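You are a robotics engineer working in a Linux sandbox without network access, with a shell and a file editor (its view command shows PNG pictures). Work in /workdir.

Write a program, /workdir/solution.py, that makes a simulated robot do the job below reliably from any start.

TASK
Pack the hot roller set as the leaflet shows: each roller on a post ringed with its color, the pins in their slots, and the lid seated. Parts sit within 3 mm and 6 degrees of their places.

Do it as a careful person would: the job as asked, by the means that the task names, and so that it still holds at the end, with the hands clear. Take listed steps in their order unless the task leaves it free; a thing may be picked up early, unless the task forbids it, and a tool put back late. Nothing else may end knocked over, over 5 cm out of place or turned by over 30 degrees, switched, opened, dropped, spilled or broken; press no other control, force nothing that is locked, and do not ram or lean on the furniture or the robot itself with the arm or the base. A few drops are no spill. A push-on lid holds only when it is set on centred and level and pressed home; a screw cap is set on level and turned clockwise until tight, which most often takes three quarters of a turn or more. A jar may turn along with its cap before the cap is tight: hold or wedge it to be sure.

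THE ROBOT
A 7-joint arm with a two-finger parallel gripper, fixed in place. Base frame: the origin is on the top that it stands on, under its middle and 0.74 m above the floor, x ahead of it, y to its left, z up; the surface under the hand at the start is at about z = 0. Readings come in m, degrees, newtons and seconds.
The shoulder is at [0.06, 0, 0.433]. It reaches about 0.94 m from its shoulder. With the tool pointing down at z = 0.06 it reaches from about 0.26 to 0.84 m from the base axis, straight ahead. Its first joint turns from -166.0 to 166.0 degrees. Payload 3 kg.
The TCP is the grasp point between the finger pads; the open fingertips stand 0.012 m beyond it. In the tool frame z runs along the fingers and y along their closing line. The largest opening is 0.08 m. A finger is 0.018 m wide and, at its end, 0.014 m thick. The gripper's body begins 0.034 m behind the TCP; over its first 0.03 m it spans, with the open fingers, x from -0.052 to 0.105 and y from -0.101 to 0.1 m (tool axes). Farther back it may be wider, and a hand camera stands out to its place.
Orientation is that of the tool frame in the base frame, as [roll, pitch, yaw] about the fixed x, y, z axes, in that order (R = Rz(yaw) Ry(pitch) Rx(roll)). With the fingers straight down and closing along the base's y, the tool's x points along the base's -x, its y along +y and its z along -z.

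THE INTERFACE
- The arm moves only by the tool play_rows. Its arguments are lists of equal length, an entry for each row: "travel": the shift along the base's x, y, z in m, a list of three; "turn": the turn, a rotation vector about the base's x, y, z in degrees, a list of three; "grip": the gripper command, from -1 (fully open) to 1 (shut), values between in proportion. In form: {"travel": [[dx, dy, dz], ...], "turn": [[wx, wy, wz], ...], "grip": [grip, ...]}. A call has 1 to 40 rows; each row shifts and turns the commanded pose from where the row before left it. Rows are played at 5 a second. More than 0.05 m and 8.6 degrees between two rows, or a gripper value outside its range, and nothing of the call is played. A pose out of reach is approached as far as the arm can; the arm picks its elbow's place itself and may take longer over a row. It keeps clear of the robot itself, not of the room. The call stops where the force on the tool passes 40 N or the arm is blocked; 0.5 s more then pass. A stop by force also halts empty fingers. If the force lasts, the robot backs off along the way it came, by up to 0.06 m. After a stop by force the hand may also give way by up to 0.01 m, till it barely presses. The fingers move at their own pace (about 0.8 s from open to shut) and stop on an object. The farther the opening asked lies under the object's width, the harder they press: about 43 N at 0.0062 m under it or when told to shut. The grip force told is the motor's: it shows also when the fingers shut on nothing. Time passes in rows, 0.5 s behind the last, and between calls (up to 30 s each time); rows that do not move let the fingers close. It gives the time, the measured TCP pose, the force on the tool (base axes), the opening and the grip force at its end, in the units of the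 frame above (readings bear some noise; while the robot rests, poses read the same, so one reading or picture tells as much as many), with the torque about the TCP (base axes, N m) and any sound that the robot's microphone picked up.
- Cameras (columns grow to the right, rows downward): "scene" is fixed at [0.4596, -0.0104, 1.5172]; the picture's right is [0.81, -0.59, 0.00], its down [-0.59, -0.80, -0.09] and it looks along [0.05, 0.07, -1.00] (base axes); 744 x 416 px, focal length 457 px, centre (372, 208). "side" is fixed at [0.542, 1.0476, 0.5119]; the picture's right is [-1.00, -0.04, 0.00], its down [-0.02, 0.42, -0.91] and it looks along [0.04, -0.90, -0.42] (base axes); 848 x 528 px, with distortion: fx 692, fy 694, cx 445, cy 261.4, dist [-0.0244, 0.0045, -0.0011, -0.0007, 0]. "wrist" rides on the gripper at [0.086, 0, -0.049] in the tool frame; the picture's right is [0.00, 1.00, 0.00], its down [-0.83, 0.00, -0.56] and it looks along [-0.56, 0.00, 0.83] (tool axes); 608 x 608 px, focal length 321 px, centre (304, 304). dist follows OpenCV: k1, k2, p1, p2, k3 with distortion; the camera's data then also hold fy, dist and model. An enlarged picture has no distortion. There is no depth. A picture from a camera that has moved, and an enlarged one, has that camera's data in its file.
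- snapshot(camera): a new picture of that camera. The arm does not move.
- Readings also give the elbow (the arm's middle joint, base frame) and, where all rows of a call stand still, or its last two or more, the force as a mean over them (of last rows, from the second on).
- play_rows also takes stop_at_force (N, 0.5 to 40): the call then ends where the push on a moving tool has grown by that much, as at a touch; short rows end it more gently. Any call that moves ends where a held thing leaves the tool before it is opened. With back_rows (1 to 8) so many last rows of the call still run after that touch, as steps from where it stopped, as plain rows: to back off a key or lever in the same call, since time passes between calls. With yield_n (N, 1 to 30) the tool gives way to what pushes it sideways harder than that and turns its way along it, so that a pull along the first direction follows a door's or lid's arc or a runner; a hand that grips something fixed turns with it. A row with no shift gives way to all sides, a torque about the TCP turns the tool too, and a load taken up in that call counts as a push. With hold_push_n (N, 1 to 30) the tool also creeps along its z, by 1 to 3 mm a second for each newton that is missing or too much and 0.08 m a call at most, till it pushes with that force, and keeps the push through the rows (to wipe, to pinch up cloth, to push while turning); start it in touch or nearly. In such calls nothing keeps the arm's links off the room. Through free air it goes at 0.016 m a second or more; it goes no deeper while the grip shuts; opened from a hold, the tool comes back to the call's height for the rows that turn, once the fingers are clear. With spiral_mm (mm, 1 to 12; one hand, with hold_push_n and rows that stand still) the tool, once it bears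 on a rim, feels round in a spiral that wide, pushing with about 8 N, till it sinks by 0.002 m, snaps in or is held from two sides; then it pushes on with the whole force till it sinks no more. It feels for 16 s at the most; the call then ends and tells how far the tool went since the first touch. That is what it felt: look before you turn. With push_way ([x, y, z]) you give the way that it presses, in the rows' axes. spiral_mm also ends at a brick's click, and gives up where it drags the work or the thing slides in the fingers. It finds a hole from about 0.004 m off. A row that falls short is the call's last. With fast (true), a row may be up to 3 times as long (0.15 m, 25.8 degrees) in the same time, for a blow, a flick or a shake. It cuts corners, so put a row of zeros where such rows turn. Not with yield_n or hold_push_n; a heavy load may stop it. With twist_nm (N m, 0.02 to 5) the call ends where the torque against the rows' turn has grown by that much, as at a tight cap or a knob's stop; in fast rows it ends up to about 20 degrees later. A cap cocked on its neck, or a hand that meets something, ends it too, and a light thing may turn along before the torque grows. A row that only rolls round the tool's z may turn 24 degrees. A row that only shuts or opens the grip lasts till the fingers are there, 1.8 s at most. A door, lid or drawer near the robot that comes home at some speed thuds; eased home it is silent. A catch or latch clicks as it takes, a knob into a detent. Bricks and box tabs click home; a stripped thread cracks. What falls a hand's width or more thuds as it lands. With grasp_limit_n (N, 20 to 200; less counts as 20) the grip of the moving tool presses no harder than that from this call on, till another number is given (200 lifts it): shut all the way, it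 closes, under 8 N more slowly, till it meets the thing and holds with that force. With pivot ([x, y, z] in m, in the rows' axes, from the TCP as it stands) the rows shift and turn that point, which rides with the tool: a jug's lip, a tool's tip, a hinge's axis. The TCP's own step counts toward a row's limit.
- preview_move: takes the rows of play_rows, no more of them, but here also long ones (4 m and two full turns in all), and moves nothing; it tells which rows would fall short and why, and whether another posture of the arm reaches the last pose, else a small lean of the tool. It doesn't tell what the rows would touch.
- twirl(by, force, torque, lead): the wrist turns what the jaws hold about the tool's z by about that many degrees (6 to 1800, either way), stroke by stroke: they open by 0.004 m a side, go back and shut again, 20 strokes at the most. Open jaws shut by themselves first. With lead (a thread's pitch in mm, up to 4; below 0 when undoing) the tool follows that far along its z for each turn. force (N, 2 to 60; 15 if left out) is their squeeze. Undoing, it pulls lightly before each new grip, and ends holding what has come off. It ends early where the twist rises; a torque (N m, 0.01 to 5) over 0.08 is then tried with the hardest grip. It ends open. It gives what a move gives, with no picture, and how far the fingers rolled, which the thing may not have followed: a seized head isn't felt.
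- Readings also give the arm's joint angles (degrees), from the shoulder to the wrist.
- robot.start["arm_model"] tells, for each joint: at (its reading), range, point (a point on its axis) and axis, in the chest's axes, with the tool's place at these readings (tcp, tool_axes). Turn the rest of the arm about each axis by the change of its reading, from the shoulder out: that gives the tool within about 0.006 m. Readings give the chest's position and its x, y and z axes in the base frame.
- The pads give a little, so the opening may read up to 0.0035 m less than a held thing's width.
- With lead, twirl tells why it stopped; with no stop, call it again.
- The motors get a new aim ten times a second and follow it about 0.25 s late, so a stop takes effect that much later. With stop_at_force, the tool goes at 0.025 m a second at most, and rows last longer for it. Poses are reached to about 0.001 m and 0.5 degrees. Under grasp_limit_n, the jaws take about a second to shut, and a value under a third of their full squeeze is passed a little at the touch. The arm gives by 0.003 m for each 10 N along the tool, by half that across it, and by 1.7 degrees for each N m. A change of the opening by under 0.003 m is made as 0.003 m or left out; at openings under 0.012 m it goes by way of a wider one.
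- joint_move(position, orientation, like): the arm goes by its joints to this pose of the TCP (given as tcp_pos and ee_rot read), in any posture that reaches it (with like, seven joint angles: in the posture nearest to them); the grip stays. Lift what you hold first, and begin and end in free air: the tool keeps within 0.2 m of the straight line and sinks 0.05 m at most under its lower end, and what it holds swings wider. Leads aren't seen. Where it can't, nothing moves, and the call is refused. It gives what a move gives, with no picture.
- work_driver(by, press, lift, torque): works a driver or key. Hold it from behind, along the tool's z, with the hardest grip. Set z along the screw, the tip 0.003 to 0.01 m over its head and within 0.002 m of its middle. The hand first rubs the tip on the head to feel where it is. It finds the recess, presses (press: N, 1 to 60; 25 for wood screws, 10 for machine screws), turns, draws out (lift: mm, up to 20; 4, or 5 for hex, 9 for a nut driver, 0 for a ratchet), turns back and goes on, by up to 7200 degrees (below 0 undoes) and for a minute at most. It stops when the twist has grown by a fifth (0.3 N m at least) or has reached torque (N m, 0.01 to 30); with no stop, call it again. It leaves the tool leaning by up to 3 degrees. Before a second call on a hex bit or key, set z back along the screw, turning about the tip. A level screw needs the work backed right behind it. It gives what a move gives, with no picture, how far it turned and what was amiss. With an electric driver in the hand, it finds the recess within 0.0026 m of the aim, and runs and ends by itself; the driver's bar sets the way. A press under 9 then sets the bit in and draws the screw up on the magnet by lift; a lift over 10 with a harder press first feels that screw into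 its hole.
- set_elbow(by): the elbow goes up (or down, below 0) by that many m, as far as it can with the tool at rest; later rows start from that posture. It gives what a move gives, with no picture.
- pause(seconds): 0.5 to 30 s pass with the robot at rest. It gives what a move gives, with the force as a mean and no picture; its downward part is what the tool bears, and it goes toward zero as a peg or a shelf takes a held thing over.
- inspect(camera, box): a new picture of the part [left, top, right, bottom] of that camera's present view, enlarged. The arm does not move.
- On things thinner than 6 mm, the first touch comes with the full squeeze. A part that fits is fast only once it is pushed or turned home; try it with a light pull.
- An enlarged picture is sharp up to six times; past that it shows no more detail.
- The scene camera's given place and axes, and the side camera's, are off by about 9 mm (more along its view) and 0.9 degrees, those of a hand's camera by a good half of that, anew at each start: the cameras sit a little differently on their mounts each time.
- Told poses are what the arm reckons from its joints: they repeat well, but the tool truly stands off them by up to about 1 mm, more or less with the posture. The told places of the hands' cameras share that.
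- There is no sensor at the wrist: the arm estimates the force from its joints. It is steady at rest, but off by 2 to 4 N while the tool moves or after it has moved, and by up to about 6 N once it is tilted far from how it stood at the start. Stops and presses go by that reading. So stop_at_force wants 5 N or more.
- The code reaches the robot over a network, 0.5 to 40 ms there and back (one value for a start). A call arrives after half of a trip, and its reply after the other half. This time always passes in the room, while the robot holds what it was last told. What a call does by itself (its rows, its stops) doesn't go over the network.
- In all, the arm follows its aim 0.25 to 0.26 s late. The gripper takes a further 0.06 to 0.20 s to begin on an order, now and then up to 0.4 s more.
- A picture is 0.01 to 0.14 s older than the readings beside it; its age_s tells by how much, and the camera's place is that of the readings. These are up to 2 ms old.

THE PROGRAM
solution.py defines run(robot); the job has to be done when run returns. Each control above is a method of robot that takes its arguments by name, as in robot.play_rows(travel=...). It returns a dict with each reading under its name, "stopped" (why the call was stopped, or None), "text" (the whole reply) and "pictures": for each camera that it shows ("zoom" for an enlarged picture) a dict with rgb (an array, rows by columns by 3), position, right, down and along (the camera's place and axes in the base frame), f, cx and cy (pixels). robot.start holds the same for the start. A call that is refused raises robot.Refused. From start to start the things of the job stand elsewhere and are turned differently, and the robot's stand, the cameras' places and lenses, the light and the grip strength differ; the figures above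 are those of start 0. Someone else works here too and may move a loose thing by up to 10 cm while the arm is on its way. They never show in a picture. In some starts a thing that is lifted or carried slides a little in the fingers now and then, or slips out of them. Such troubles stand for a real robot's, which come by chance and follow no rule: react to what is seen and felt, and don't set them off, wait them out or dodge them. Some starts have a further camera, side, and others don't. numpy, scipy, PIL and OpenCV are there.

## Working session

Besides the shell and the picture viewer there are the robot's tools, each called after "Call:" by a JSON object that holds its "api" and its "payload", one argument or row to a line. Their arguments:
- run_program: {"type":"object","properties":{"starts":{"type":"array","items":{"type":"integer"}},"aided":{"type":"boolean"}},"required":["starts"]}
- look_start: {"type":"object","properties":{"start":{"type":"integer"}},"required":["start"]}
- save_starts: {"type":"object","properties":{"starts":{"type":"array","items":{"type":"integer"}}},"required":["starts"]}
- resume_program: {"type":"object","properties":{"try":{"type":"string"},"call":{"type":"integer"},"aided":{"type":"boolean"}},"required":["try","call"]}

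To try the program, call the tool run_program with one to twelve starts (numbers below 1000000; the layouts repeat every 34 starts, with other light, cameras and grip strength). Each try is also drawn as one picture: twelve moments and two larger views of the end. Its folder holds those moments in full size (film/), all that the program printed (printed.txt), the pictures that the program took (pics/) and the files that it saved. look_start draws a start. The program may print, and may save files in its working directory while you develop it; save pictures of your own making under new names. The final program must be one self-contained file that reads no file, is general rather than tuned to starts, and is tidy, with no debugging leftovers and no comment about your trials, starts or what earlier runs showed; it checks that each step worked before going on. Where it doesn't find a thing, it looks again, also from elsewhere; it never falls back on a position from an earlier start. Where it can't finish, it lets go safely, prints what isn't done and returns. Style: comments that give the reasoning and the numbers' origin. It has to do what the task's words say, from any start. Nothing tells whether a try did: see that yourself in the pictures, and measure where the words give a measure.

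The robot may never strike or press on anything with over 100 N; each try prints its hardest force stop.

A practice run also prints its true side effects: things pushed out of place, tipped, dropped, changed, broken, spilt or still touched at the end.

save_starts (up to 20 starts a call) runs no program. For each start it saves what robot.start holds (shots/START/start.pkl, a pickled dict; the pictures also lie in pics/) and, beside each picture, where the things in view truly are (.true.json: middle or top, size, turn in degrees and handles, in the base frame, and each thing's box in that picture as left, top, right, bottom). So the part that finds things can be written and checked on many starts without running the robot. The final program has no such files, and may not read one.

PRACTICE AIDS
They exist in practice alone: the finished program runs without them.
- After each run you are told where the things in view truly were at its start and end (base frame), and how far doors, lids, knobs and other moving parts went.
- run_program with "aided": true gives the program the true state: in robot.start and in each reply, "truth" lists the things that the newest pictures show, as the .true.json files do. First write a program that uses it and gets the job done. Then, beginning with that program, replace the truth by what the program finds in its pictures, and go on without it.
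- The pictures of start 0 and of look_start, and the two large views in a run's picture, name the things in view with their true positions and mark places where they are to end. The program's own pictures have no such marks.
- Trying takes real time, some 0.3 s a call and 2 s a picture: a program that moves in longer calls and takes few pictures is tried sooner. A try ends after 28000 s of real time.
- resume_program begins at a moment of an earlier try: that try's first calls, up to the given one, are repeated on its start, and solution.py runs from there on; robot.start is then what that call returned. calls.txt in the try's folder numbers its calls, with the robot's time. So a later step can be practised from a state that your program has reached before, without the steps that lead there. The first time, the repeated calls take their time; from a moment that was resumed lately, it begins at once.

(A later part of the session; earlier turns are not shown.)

```bash
cd /workdir && cat runs/030_start180/log.txt | cut -c1-260 | head -60; echo ------; cat runs/030_start180/calls.txt | head -60; echo; cat runs/029_start180/printed.txt; ls runs/030_start180/pics | head -40
```

```text
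   [27] joints [-45.9, -28.6, 123.4, 127.6, 37.1, 41.9, 62.3]
   [31] joints [-73.5, -33.6, 142.8, 117.2, 31.6, 39.5, -20.9]
   [35] joints [-58.9, -26.3, 143.0, 128.3, 28.8, 33.3, -107.2]
   [39] joints [-74.6, -19.3, 144.9, 129.0, 18.6, 36.6, -193.3]
[40 p11 t43] PRINT Setback: the pictures of the heater do not agree.
   [41] joints [-66.2, -2.8, 135.4, 124.4, 2.4, 53.7, -182.1]
   [43] joints [-36.1, 31.2, 142.3, 150.1, -19.1, 65.0, 16.0]
   [47] joints [-59.9, 34.1, 137.0, 149.7, -23.5, 67.0, 20.5]
   [51] joints [-89.9, 34.1, 136.5, 149.6, -23.1, 66.9, 19.6]
   [55] joints [-119.9, 34.1, 136.9, 149.8, -23.7, 66.8, 20.4]
   [59] joints [-142.3, 38.3, 130.0, 148.8, -28.3, 69.6, 24.2]
   [63] joints [-156.0, 55.8, 118.1, 147.3, -44.3, 81.0, 38.5]
   [67] joints [-163.7, 97.7, 116.2, 142.6, -65.9, 116.2, 58.6]
   preview: row 1, 2, 3, 4, 5, 6 (row 1: joint 1, 2 at its end (1 is at the shoulder); short by 0.027 m and 4.0 degrees; another posture of the arm reaches the la
   preview: row 1, 2, 3, 4, 5, 6 (row 1: joint 1, 2 at its end (1 is at the shoulder); short by 0.027 m and 4.0 degrees; another posture of the arm reaches the la
   preview: row 1, 2, 3, 4, 5, 6 (row 1: joint 1, 2 at its end (1 is at the shoulder); short by 0.027 m and 4.0 degrees; another posture of the arm reaches the la
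   preview: row 1, 2, 3, 4, 5, 6 (row 1: joint 1, 2 at its end (1 is at the shoulder); short by 0.025 m and 0.0 degrees; another posture of the arm reaches the la
   preview: row 1, 2, 3, 4, 5, 6 (row 1: joint 1, 2 at its end (1 is at the shoulder); short by 0.027 m and 4.0 degrees; another posture of the arm reaches the la
   preview: row 1, 2, 3, 4, 5, 6 (row 1: joint 1, 2 at its end (1 is at the shoulder); short by 0.027 m and 4.0 degrees; another posture of the arm reaches the la
   preview: row 1, 2, 3, 4, 5, 6 (row 1: joint 1, 2 at its end (1 is at the shoulder); short by 0.027 m and 4.0 degrees; another posture of the arm reaches the la
   preview: row 1, 2, 3, 4, 5, 6 (row 1: joint 1, 2 at its end (1 is at the shoulder); short by 0.025 m and 0.0 degrees; another posture of the arm reaches the la
[77 p18 t72] PRINT Setback: there is no free way for the arm.
   [78] joints [-163.7, 97.7, 116.2, 142.6, -65.9, 116.2, 58.6]
   preview: row 1, 2, 3, 4 (row 1: joint 1, 2 at its end (1 is at the shoulder); short by 0.019 m and 3.0 degrees; another posture of the arm reaches the last pos
   preview: row 1, 2, 3, 4 (row 1: joint 1, 2 at its end (1 is at the shoulder); short by 0.019 m and 3.0 degrees; another posture of the arm reaches the last pos
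   preview: row 1, 2, 3, 4 (row 1: joint 1, 2 at its end (1 is at the shoulder); short by 0.019 m and 3.0 degrees; another posture of the arm reaches the last pos
   preview: row 1, 2, 3, 4 (row 1: joint 1, 2 at its end (1 is at the shoulder); short by 0.025 m and 0.0 degrees; another posture of the arm reaches the last pos
   preview: row 1, 2, 3, 4 (row 1: joint 1, 2 at its end (1 is at the shoulder); short by 0.019 m and 3.0 degrees; another posture of the arm reaches the last pos
   preview: row 1, 2, 3, 4 (row 1: joint 1, 2 at its end (1 is at the shoulder); short by 0.019 m and 3.0 degrees; another posture of the arm reaches the last pos
   preview: row 1, 2, 3, 4 (row 1: joint 1, 2 at its end (1 is at the shoulder); short by 0.019 m and 3.0 degrees; another posture of the arm reaches the last pos
   preview: row 1, 2, 3, 4 (row 1: joint 1, 2 at its end (1 is at the shoulder); short by 0.025 m and 0.0 degrees; another posture of the arm reaches the last pos
[86 p18 t73] PRINT Setback: there is no free way for the arm.
   [87] joints [-163.7, 97.7, 116.2, 142.6, -65.9, 116.2, 58.6]
   preview: row 1, 2, 3 (row 1: joint 1, 2 at its end (1 is at the shoulder); short by 0.03 m and 4.0 degrees; another posture of the arm reaches the last pose)
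   preview: row 1, 2, 3, 4 (row 1: joint 1, 2 at its end (1 is at the shoulder); short by 0.029 m and 4.0 degrees; another posture of the arm reaches the last pos
   preview: row 1, 2, 3, 4 (row 1: joint 1, 2 at its end (1 is at the shoulder); short by 0.029 m and 4.0 degrees; another posture of the arm reaches the last pos
   preview: row 1, 2, 3, 4, 5 (row 1: joint 1, 2 at its end (1 is at the shoulder); short by 0.025 m and 0.0 degrees; another posture of the arm reaches the last 
   preview: row 1, 2, 3 (row 1: joint 1, 2 at its end (1 is at the shoulder); short by 0.03 m and 4.0 degrees; another posture of the arm reaches the last pose)
   preview: row 1, 2, 3, 4 (row 1: joint 1, 2 at its end (1 is at the shoulder); short by 0.029 m and 4.0 degrees; another posture of the arm reaches the last pos
   preview: row 1, 2, 3, 4 (row 1: joint 1, 2 at its end (1 is at the shoulder); short by 0.029 m and 4.0 degrees; another posture of the arm reaches the last pos
   preview: row 1, 2, 3, 4, 5 (row 1: joint 1, 2 at its end (1 is at the shoulder); short by 0.025 m and 0.0 degrees; another posture of the arm reaches the last 
[95 p18 t74] PRINT Setback: there is no free way for the arm.
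   [96] joints [-163.7, 97.7, 116.2, 142.6, -65.9, 116.2, 58.6]
   preview: row 1, 2, 3, 4, 5, 6 (row 1: joint 1, 2 at its end (1 is at the shoulder); short by 0.027 m and 4.0 degrees; another posture of the arm reaches the la
   preview: row 1, 2, 3, 4, 5, 6 (row 1: joint 1, 2 at its end (1 is at the shoulder); short by 0.027 m and 4.0 degrees; another posture of the arm reaches the la
   preview: row 1, 2, 3, 4, 5, 6 (row 1: joint 1, 2 at its end (1 is at the shoulder); short by 0.027 m and 4.0 degrees; another posture of the arm reaches the la
   preview: row 1, 2, 3, 4, 5, 6 (row 1: joint 1, 2 at its end (1 is at the shoulder); short by 0.025 m and 0.0 degrees; another posture of the arm reaches the la
   preview: row 1, 2, 3, 4, 5, 6 (row 1: joint 1, 2 at its end (1 is at the shoulder); short by 0.027 m and 4.0 degrees; another posture of the arm reaches the la
   preview: row 1, 2, 3, 4, 5, 6 (row 1: joint 1, 2 at its end (1 is at the shoulder); short by 0.027 m and 4.0 degrees; another posture of the arm reaches the la
   preview: row 1, 2, 3, 4, 5, 6 (row 1: joint 1, 2 at its end (1 is at the shoulder); short by 0.027 m and 4.0 degrees; another posture of the arm reaches the la
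   preview: row 1, 2, 3, 4, 5, 6 (row 1: joint 1, 2 at its end (1 is at the shoulder); short by 0.025 m and 0.0 degrees; another posture of the arm reaches the la
[104 p18 t75] PRINT Setback: there is no free way for the arm.
   [105] joints [-163.7, 97.7, 116.2, 142.6, -65.9, 116.2, 58.6]
   preview: row 1, 2, 3, 4 (row 1: joint 1, 2 at its end (1 is at the shoulder); short by 0.019 m and 3.0 degrees; another posture of the arm reaches the last pos
   preview: row 1, 2, 3, 4 (row 1: joint 1, 2 at its end (1 is at the shoulder); short by 0.019 m and 3.0 degrees; another posture of the arm reaches the last pos
   preview: row 1, 2, 3, 4 (row 1: joint 1, 2 at its end (1 is at the shoulder); short by 0.019 m and 3.0 degrees; another posture of the arm reaches the last pos
   preview: row 1, 2, 3, 4 (row 1: joint 1, 2 at its end (1 is at the shoulder); short by 0.025 m and 0.0 degrees; another posture of the arm reaches the last pos
   preview: row 1, 2, 3, 4 (row 1: joint 1, 2 at its end (1 is at the shoulder); short by 0.019 m and 3.0 degrees; another posture of the arm reaches the last pos
   preview: row 1, 2, 3, 4 (row 1: joint 1, 2 at its end (1 is at the shoulder); short by 0.019 m and 3.0 degrees; another posture of the arm reaches the last pos
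   preview: row 1, 2, 3, 4 (row 1: joint 1, 2 at its end (1 is at the shoulder); short by 0.019 m and 3.0 degrees; another posture of the arm reaches the last pos
------
1 1.3 s play_rows
2 1.4 s preview_move
3 5.1 s play_rows
4 5.1 s snapshot
5 5.2 s preview_move
6 7.1 s play_rows
7 7.1 s snapshot
8 7.2 s preview_move
9 9.1 s play_rows
10 9.1 s snapshot
11 9.2 s preview_move
12 11.1 s play_rows
13 11.1 s snapshot
14 11.2 s preview_move
15 13.1 s play_rows
16 14.2 s set_elbow
17 14.2 s snapshot
18 14.3 s preview_move
19 16.2 s play_rows
20 17.3 s set_elbow
21 17.3 s snapshot
22 17.4 s preview_move
23 19.3 s play_rows
24 20.3 s set_elbow
25 20.3 s snapshot
26 21.8 s preview_move
27 29.4 s play_rows
28 30.7 s set_elbow
29 30.8 s snapshot
30 30.8 s preview_move
31 33.9 s play_rows
32 35.1 s set_elbow
33 35.1 s snapshot
34 35.2 s preview_move
35 38.9 s play_rows
36 40.0 s set_elbow
37 40.0 s snapshot
38 40.1 s preview_move
39 43.2 s play_rows
40 43.2 s snapshot
41 45.1 s play_rows
42 45.1 s preview_move
43 50.2 s play_rows
44 51.4 s set_elbow
45 51.4 s snapshot
46 51.5 s preview_move
47 53.6 s play_rows
48 54.9 s set_elbow
49 54.9 s snapshot
50 55.0 s preview_move
51 57.1 s play_rows
52 58.4 s set_elbow
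53 58.4 s snapshot
54 58.5 s preview_move
55 60.6 s play_rows
56 61.9 s set_elbow
57 61.9 s snapshot
58 62.0 s preview_move
59 64.1 s play_rows
60 65.3 s set_elbow

Setback: there is no free way for the arm.
Done: all rollers and pins are packed and the lid is seated.
000_scene.json
000_scene.png
000_side.json
000_side.png
000_wrist.json
000_wrist.png
005_wrist.json
005_wrist.png
008_wrist.json
008_wrist.png
011_wrist.json
011_wrist.png
015_wrist.json
015_wrist.png
019_wrist.json
019_wrist.png
024_wrist.json
024_wrist.png
028_wrist.json
028_wrist.png
034_wrist.json
034_wrist.png
039_wrist.json
039_wrist.png
043_wrist.json
043_wrist.png
047_wrist.json
047_wrist.png
053_wrist.json
053_wrist.png
057_wrist.json
057_wrist.png
062_wrist.json
062_wrist.png
066_wrist.json
066_wrist.png
071_wrist.json
071_wrist.png
075_wrist.json
075_wrist.png
```

```bash
cd /workdir && grep -n -E "stopped|STOP|short|PRINT|joints|straighten|preview" runs/030_start179/log.txt | cut -c1-220 | head -60
```

```text
7:[53 p13 t68] move short 1.1 guarded 10 F [-0.6, 0.9, -0.5] STOP
14:[74 p16 t99] move short 0.3 guarded 10 F [1.1, 0.6, -1.3] STOP
21:[95 p19 t127] move short 1.6 guarded 10 F [-1.4, -0.4, 3.5] STOP
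28:[117 p22 t156] move short 0.9 guarded 10 F [1.5, -0.2, -2.5] STOP
35:[139 p25 t188] move short 1.6 guarded 10 F [1.2, -0.7, -2.5] STOP
42:[160 p28 t215] move short 2.6 guarded 10 F [0.0, -0.6, -2.8] STOP
49:[181 p31 t242] move short 1.0 guarded 10 F [1.8, -1.4, -1.1] STOP
56:[202 p34 t279] move short 1.4 guarded 10 F [0.7, 0.4, -0.5] STOP
63:[223 p37 t306] move short 1.9 guarded 10 F [2.4, -0.2, -1.0] STOP
74:   preview: row 22, 23, 24, 25, 26, 27, 28, 29 (row 22: the arm would meet the robot's body; short by 0.004 m and 2.0 degrees; another posture of the arm reaches 
77:   [268] joints [-141.2, -10.9, 136.6, 160.8, 2.3, 4.1, 45.1]
78:   [269] joints [-141.2, -10.8, 136.6, 160.9, 2.2, 4.2, 45.1]
81:   [271] joints [-143.8, -11.7, 139.7, 160.5, 3.8, 4.0, 44.1]
82:   [272] joints [-164.0, -22.5, 161.5, 157.7, 9.1, -6.1, 41.2]
83:   [273] joints [-163.6, -22.4, 161.3, 157.6, 9.2, -5.4, 41.3]
84:   [274] joints [-139.7, -11.7, 136.2, 160.7, 5.4, 4.3, 43.2]
87:[275 p45 t382] straighten [-139.7, -11.7, 136.2, 160.7, 5.4, 4.3, 43.2]
88:   [277] joints [-124.4, 27.8, 117.9, 139.6, -28.9, 57.9, 22.1]
89:   [279] joints [-11.3, -13.1, 2.1, 141.3, 0.7, 51.9, -0.5]
125:[366 p58 t519] move short 3.3 guarded 10 F [-0.3, 0.3, -3.2] STOP
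130:[374 p60 t526] PRINT Done: all rollers and pins are packed and the lid is seated.
```

View /workdir/runs/030_start180/film.png

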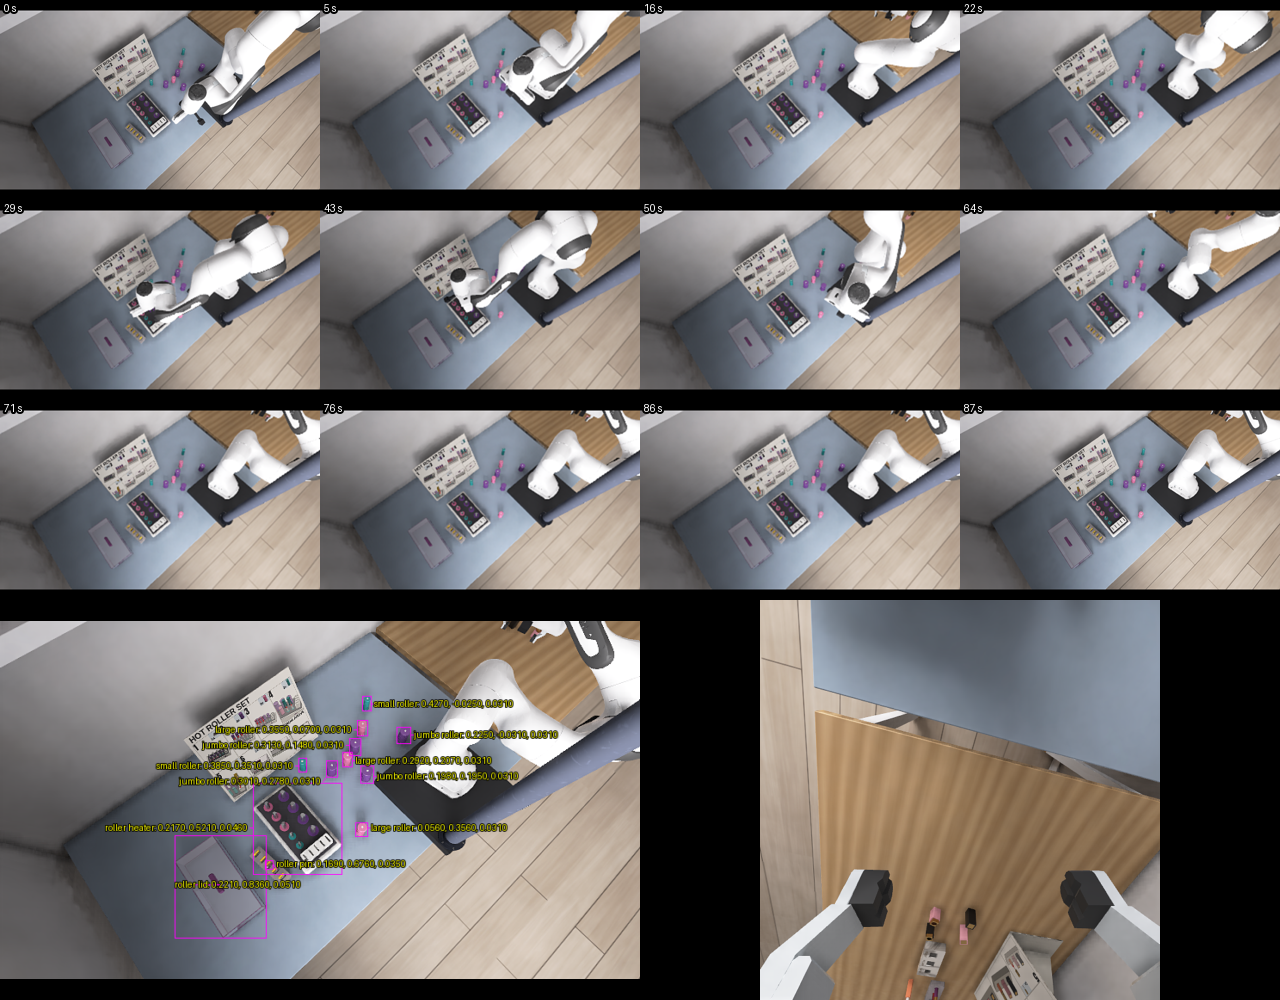

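```bash
cd /workdir && ls; ls runs/030_start180; cat runs/029_start180/calls.txt | head -90 | tr '\n' ';'; echo; cat src/c_world.py
```

```text
ba.py
ba2.py
ba3.py
build.sh
chk.py
dbg.py
drop.py
ed.py
exp1.py
geo.py
good_023.py
good_029.py
kin.py
ld.py
leaf.pkl
lib0.py
mkres.py
mont.py
o1.txt
o2.txt
pics
plain.py
plantest.py
pt.sh
rep.py
runs
shots
solution.py
src
src_v1
src_v2
start0
summ.py
t1.py
t10.py
t11.py
t12.py
t13.py
t14.py
t15.py
t16.py
t17.py
t18.py
t2.py
t20.py
t21.py
t22.py
t23.py
t24.py
t25.py
t3.py
t4.py
t5.py
t6.py
t7.py
t8.py
t9.py
t9b.py
calls.txt
ctx.pkl
film
film.png
log.txt
pics
printed.txt
solution.py
1 1.4 s play_rows;2 1.4 s preview_move;3 5.1 s play_rows;4 5.1 s snapshot;5 5.2 s preview_move;6 7.1 s play_rows;7 7.1 s snapshot;8 7.2 s preview_move;9 9.1 s play_rows;10 9.2 s snapshot;11 9.2 s preview_move;12 11.1 s play_rows;13 11.1 s snapshot;14 11.2 s preview_move;15 13.1 s play_rows;16 14.2 s set_elbow;17 14.3 s snapshot;18 14.3 s preview_move;19 16.2 s play_rows;20 17.3 s set_elbow;21 17.3 s snapshot;22 17.4 s preview_move;23 19.3 s play_rows;24 19.3 s snapshot;25 20.4 s preview_move;26 27.9 s play_rows;27 29.2 s set_elbow;28 29.2 s snapshot;29 29.2 s preview_move;30 32.4 s play_rows;31 33.5 s set_elbow;32 33.5 s snapshot;33 33.6 s preview_move;34 37.3 s play_rows;35 38.5 s set_elbow;36 38.5 s snapshot;37 38.6 s preview_move;38 41.7 s play_rows;39 41.8 s snapshot;40 43.9 s preview_move;41 49.9 s play_rows;42 49.9 s snapshot;43 55.0 s preview_move;44 55.1 s preview_move;45 56.0 s play_rows;46 56.0 s preview_move;47 62.1 s play_rows;48 63.4 s set_elbow;49 63.4 s snapshot;50 67.6 s preview_move;51 67.6 s preview_move;52 67.6 s preview_move;53 67.6 s preview_move;54 67.7 s preview_move;55 67.7 s preview_move;56 67.7 s preview_move;57 68.4 s play_rows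;58 68.4 s preview_move;59 72.7 s play_rows;60 72.8 s snapshot;61 73.8 s play_rows;62 74.7 s play_rows;63 77.4 s play_rows;64 78.8 s play_rows;65 80.7 s play_rows;66 81.6 s play_rows;67 81.9 s preview_move;68 81.9 s preview_move;69 82.2 s preview_move;70 83.1 s play_rows;71 86.2 s play_rows;72 87.1 s play_rows;73 88.4 s play_rows;74 88.5 s preview_move;75 94.6 s play_rows;76 94.6 s snapshot;77 98.8 s preview_move;78 98.8 s preview_move;79 99.7 s play_rows;80 99.7 s preview_move;81 105.8 s play_rows;82 105.9 s snapshot;83 106.8 s play_rows;84 107.8 s play_rows;85 110.5 s play_rows;86 111.9 s play_rows;87 113.8 s play_rows;88 114.7 s play_rows;89 114.8 s preview_move;90 121.9 s play_rows;
# ---------------------------------------------------------------------------------------------
# What is known about the table

@dataclass(eq=False)
class Part:
    kind: str
    frame: np.ndarray
    distance: float = 0.0                    # from the camera, when it was measured
    seen_in: View = None
    askew: bool = False                      # fallen over, or resting on something else


def solid(kind):
    """Points all over a part, for keeping clear of it."""
    if kind == 'lid':
        return np.vstack([box_surface(LID, 0.012), box_surface(LID_HANDLE, 0.006)])
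    if kind == 'pin':                        # a finger slides past the head's rounded edges
        head = np.array(PIN_HEAD) + [(0, 0), (0.001, -0.001), (0, 0)]
        return np.vstack([box_surface(head, 0.006), lattice(PIN_LEGS, [0], [0, 0.015, 0.03])])
    return np.vstack([circle(ROLLER_RADIUS[kind], z) for z in np.linspace(0, ROLLER_HEIGHT, 5)]
                     + [circle(ROLLER_RADIUS[kind] / 2, ROLLER_HEIGHT)])


def packed(kind):
    """Points all over the room that a part may take up in its seat."""
    leans = (-PIN_LEAN, PIN_LEAN) if kind == 'pin' else (0,)
    return np.vstack([solid(kind) + (0, lean, 0) for lean in leans])


def post(kind):
    return np.vstack([circle(POST_TIP_RADIUS[kind] + 0.003, z, 8)
                      for z in np.linspace(0, POST_TOP - DECK[2][1], 4)])


HEATER_SOLID = np.vstack([box_surface(box, 0.012) for box in HEATER_BODY]
                         + [post(kind) + at for kind, at in SEATS if kind in ROLLER_RADIUS])
LEAFLET_SOLID = leaflet_points(np.linspace(-0.5, 0.5, 36) * LEAFLET_WIDTH,
                               np.linspace(0, LEAFLET_HEIGHT, 24))
# The plate and the arm's foot, a column of about 0.09 m radius.
ROBOT_SOLID = np.vstack([box_surface(PLATE, 0.012)] + [circle(0.09, z, 40) + (SHOULDER[0], 0, 0)
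                                                       for z in np.arange(0.1, 0.5, 0.015)])


def is_home(kind, frame, seat):
    """Within the task's 3 mm and 6 degrees. A lid caught on the deck's edge is 1.4 degrees off."""
    off = local(seat, apply(frame, (0, 0, 0.031))) - (0, 0, 0.031)
    lean = np.degrees(np.arccos(min(frame[2, 2], 1)))
    yaw = 0 if kind in ROLLER_RADIUS else (angles(frame)[0] - angles(seat)[0] + 90) % 180 - 90
    return (np.linalg.norm(off) < 0.003 and abs(off[2]) < 0.002 and abs(yaw) < 6
            and lean < (0.9 if kind == 'lid' else 6))


class World:
    def __init__(self):
        self.heater = self.leaflet = self.rack = None
        self.loose = []                      # parts that are still to be packed
        self.filled = set()                  # indices into SEATS

    def seat(self, index):
        return self.heater @ pose(SEATS[index][1])

    def open_seats(self, kind):
        return [i for i, (k, _) in enumerate(SEATS) if k == kind and i not in self.filled]

    def parts(self, kind):
        return [part for part in self.loose if part.kind == kind]

    def racked(self):
        return [pin for pin in self.parts('pin') if not pin.askew]

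    def missing(self, kind):
        return len(self.open_seats(kind)) - len(self.parts(kind))

    def obstacles(self, but=()):
        """Points all over what is known, but for some parts, some seats' contents or 'rack'."""
        things = [(self.heater, HEATER_SOLID), (self.leaflet, LEAFLET_SOLID),
                  (None if 'rack' in but else self.rack, box_surface(RACK, 0.01))]
        things += [(self.seat(i), packed(SEATS[i][0])) for i in self.filled if i not in but]
        things += [(part.frame, solid(part.kind)) for part in self.loose if part not in but]
        return np.vstack([ROBOT_SOLID] + [apply(frame, points) for frame, points in things
                                          if frame is not None])

    def measure_heater(self, views, guess=None):
        """Fits the heater anew; False if its edges aren't there. A real shift needs more proof."""
        guess = self.heater if guess is None else guess
        frame, share = fit(views, heater_shape(self.filled), guess, ON_TABLE, reaches=(6, 3, 2))
        agrees = share > np.interp(apart(frame, self.heater), (0.001, 0.003), (0.4, 0.7))
        if agrees:
            self.heater = frame
        return agrees

    def is_seated(self, views, index):
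        """Whether the newest view shows a seat's part home; the lid's height takes two views."""
        kind, seat = SEATS[index][0], self.seat(index)
        if kind in ROLLER_RADIUS:
            return any(np.linalg.norm(dot[:2] - seat[:2, 3]) < 0.003
                       for dot in find_dots(views[-1], kind, seat[2, 3] + ROLLER_HEIGHT))
        if kind == 'lid':
            frame, share = fit(views, part_shape(kind), seat, ANYHOW)
            return len(views) > 1 and share > 0.5 and is_home(kind, frame, seat)
        frame, share = fit(views[-1:], part_shape(kind), seat, ON_TABLE)
        along, across, _ = np.abs(local(seat, frame[:3, 3]))
        return share > 0.5 and along < 0.003 and across < 0.003 + PIN_LEAN

    def behind_leaflet(self, view, points):
        """Which points the leaflet hides; paint seen there belongs to its drawings."""
        eye, spots = local(self.leaflet, view.frame()[:3, 3]), local(self.leaflet, points)
        before, behind = (p[..., :1] - p[..., 2:] * LEAFLET_LEAN for p in (eye, spots))
        crossing = eye + (spots - eye) * before / (before - behind + 1e-9)
        return (((before * behind)[..., 0] < 0) & (np.abs(crossing[..., 1]) < LEAFLET_WIDTH / 2)
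                & (crossing[..., 2] < LEAFLET_HEIGHT))

    def could_stand_at(self, view, kind, point):
        """Whether paint seen at this point may be that of a part standing on the table."""
        others = [apply(self.seat(i), packed(kind)) for i in self.filled if SEATS[i][0] == kind]
        others += [apply(part.frame, body(kind)) for part in self.parts(kind) if part.askew]
        return (polar(point)[0] < 0.95 and view.shows(point[None])[0]
                and not self.behind_leaflet(view, point)
                and (np.abs(local(self.heater, point)[:2]) > np.array(HEATER_BASE)[:2, 1]).any()
                and not any(view.sample(view.hull_mask(other), point[None])[0] for other in others))

    def standing_parts(self, view, kind):
        """The poses of the standing parts of one kind that a picture shows."""
        if kind in ROLLER_RADIUS:
            frames = [pose((dot[0], dot[1], 0)) for dot in find_dots(view, kind, ROLLER_HEIGHT)
                      if self.could_stand_at(view, kind, dot)]
            # A roller on its side shows a dot as well, but no body below that.
            return [frame for frame in frames if painted_share(view, kind, frame) > 0.6]
        height = middle(kind, standing(kind))[2]
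        patches = [(mask, view.on_plane(pixel, height)) for mask, pixel in blobs(view.paint(kind))]
        frames = [match_blob(view, mask, point, kind) for mask, point in patches
                  if self.could_stand_at(view, kind, point)]
        frames = [frame for frame in frames if frame is not None]
        if kind == 'lid':
            return frames
        # A pin that lies flat can look like one that stands, but only the rack holds pins up.
        return [frame for frame in frames if self.in_rack(frame)
                or sum(apart(frame, other) < 0.07 for other in frames) > 1]

    def slot(self, pin):
        """The pose that a pin in the rack would have if it didn't lean."""
        if self.rack is not None:
            slots = local(pin.frame, apply(self.rack, lattice([0], RACK_SLOTS, [PIN_IN_RACK])))
            nearest = slots[np.linalg.norm(slots, axis=1).argmin()]
            if np.linalg.norm(nearest) < PIN_LEAN + 0.002:
                return pin.frame @ pose((0, nearest[1], 0))
        return pin.frame

    def in_rack(self, frame):
        """Whether a pin stands where the rack or another standing pin was last seen."""
        return any(apart(frame, pin.frame) < 0.015 for pin in self.racked()) or (
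            self.rack is not None and box_distance(RACK, local(self.rack, frame[None, :3, 3])) < 0)

    def update(self, view):
        """Notes the parts that a picture shows, and forgets those whose place it shows empty."""
        for kind in filter(self.open_seats, KINDS):
            for frame in self.standing_parts(view, kind):
                distance = np.linalg.norm(view.frame()[:3, 3] - frame[:3, 3])
                self.note(Part(kind, frame, distance, view))
        # Seen at a slant, a part may only be hidden behind another.
        self.loose = [part for part in self.loose if part.askew
                      or view.slant(part.frame[:3, 3]) > 45
                      or not view.shows(apply(part.frame, body(part.kind))).all()
                      or painted_share(view, part.kind, part.frame) > 0.1]
        spots = np.array([pin.frame[:2, 3] for pin in self.racked()])
        if len(spots) == 5 and cdist(spots, spots).max() < 0.14:    # the rack is under its pins
            row = np.linalg.svd(spots - spots.mean(0))[2][0]
            self.rack = pose(np.append(spots.mean(0), 0), np.degrees(np.arctan2(-row[0], row[1])))

    def note(self, new):
        # Two things can't stand nearer together than this; for pins it is half the rack's pitch.
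        same = {'pin': 0.015, 'lid': 0.14}.get(new.kind, 0.025)
        for old in self.parts(new.kind):
            distance = np.linalg.norm(middle(old.kind, old.frame) - middle(new.kind, new.frame))
            if distance < same:
                self.loose.remove(old)
                # The closer look was better, unless the two differ by more than a far one is off.
                if old.distance < new.distance > 0.3 and distance < 0.01 * new.distance:
                    new.frame, new.distance, new.askew = old.frame, old.distance, old.askew
        self.loose.append(new)

    def evidence(self, view, kind):
        """1 on paint that nothing known accounts for, -1 off the paint, 0 where neither is sure."""
        things = [(part.kind, apply(part.frame, body(part.kind))) for part in self.loose]
        for index, (other, _) in enumerate(SEATS[:-1]):
            if index in self.filled:
                things.append((other, apply(self.seat(index), packed(other))))
            elif other in ROLLER_RADIUS:     # the shiny post mirrors its ring
                things += [(other, apply(self.seat(index), points))
                           for points in (post(other), circle(ROLLER_RADIUS[other], 0))]
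        paint = cv2.morphologyEx(view.paint(kind), cv2.MORPH_OPEN, np.ones((3, 3), np.uint8))
        image = (2 * paint - 1) * view.clear
        for other, points in things:
            if local(view.frame(), points)[:, 2].min() > 0.02:
                hull = cv2.dilate(view.hull_mask(points), np.ones((7, 7), np.uint8)) > 0
                image[hull & ((image < 0) | (other in (kind, 'lid')))] = 0
        ground = view.on_plane(np.dstack(np.indices(image.shape)[::-1]), 0)
        image[self.behind_leaflet(view, ground) & (image > 0)] = 0
        return image

    def hints(self, view, kind):
        """Places where a picture shows enough unexplained paint for a part, the likeliest first."""
        hints = []
        for mask, pixel in blobs(self.evidence(view, kind) > 0):
            point = view.on_plane(pixel, 0.04)
            scale = local(view.frame(), point)[2] / view.focal
            # Edge-on, a pin's head shows 100 mm2, and the other parts at least 500 mm2.
            size = mask.sum() * scale ** 2 / (100e-6 if kind == 'pin' else 500e-6)
            if polar(point)[0] < 0.95 and 0.4 < size < 15:
                hints.append((size, point))
        return [point for _, point in sorted(hints, key=lambda hint: -hint[0])]

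    def adopt(self, kind, frame):
        """Takes in a part that was measured in any attitude: it may be home, standing or askew."""
        for index in self.open_seats(kind):
            if is_home(kind, frame, self.seat(index)):
                self.filled.add(index)
                return
        # On the bare table its height and lean are known better than they can be measured.
        centre, axis = middle(kind, frame), frame[:3, 2]
        stances = [(standing(kind), angles(frame)[0])]
        stances += [(lying(kind), np.degrees(np.arctan2(axis[1], axis[0])))] * (kind != 'lid')
        for stance, yaw in stances:
            rest = pose(yaw=yaw) @ stance
            rest[:2, 3] += (centre - middle(kind, rest))[:2]
            leeway = {'lid': 1.5, 'pin': 15}.get(kind, 6)
            if (abs(middle(kind, rest)[2] - centre[2]) < 0.003
                    and rest[:3, 2] @ axis > np.cos(np.radians(leeway))):
                return self.note(Part(kind, rest, askew=stance[2, 2] < 0.5))
        self.note(Part(kind, frame, askew=True))
```

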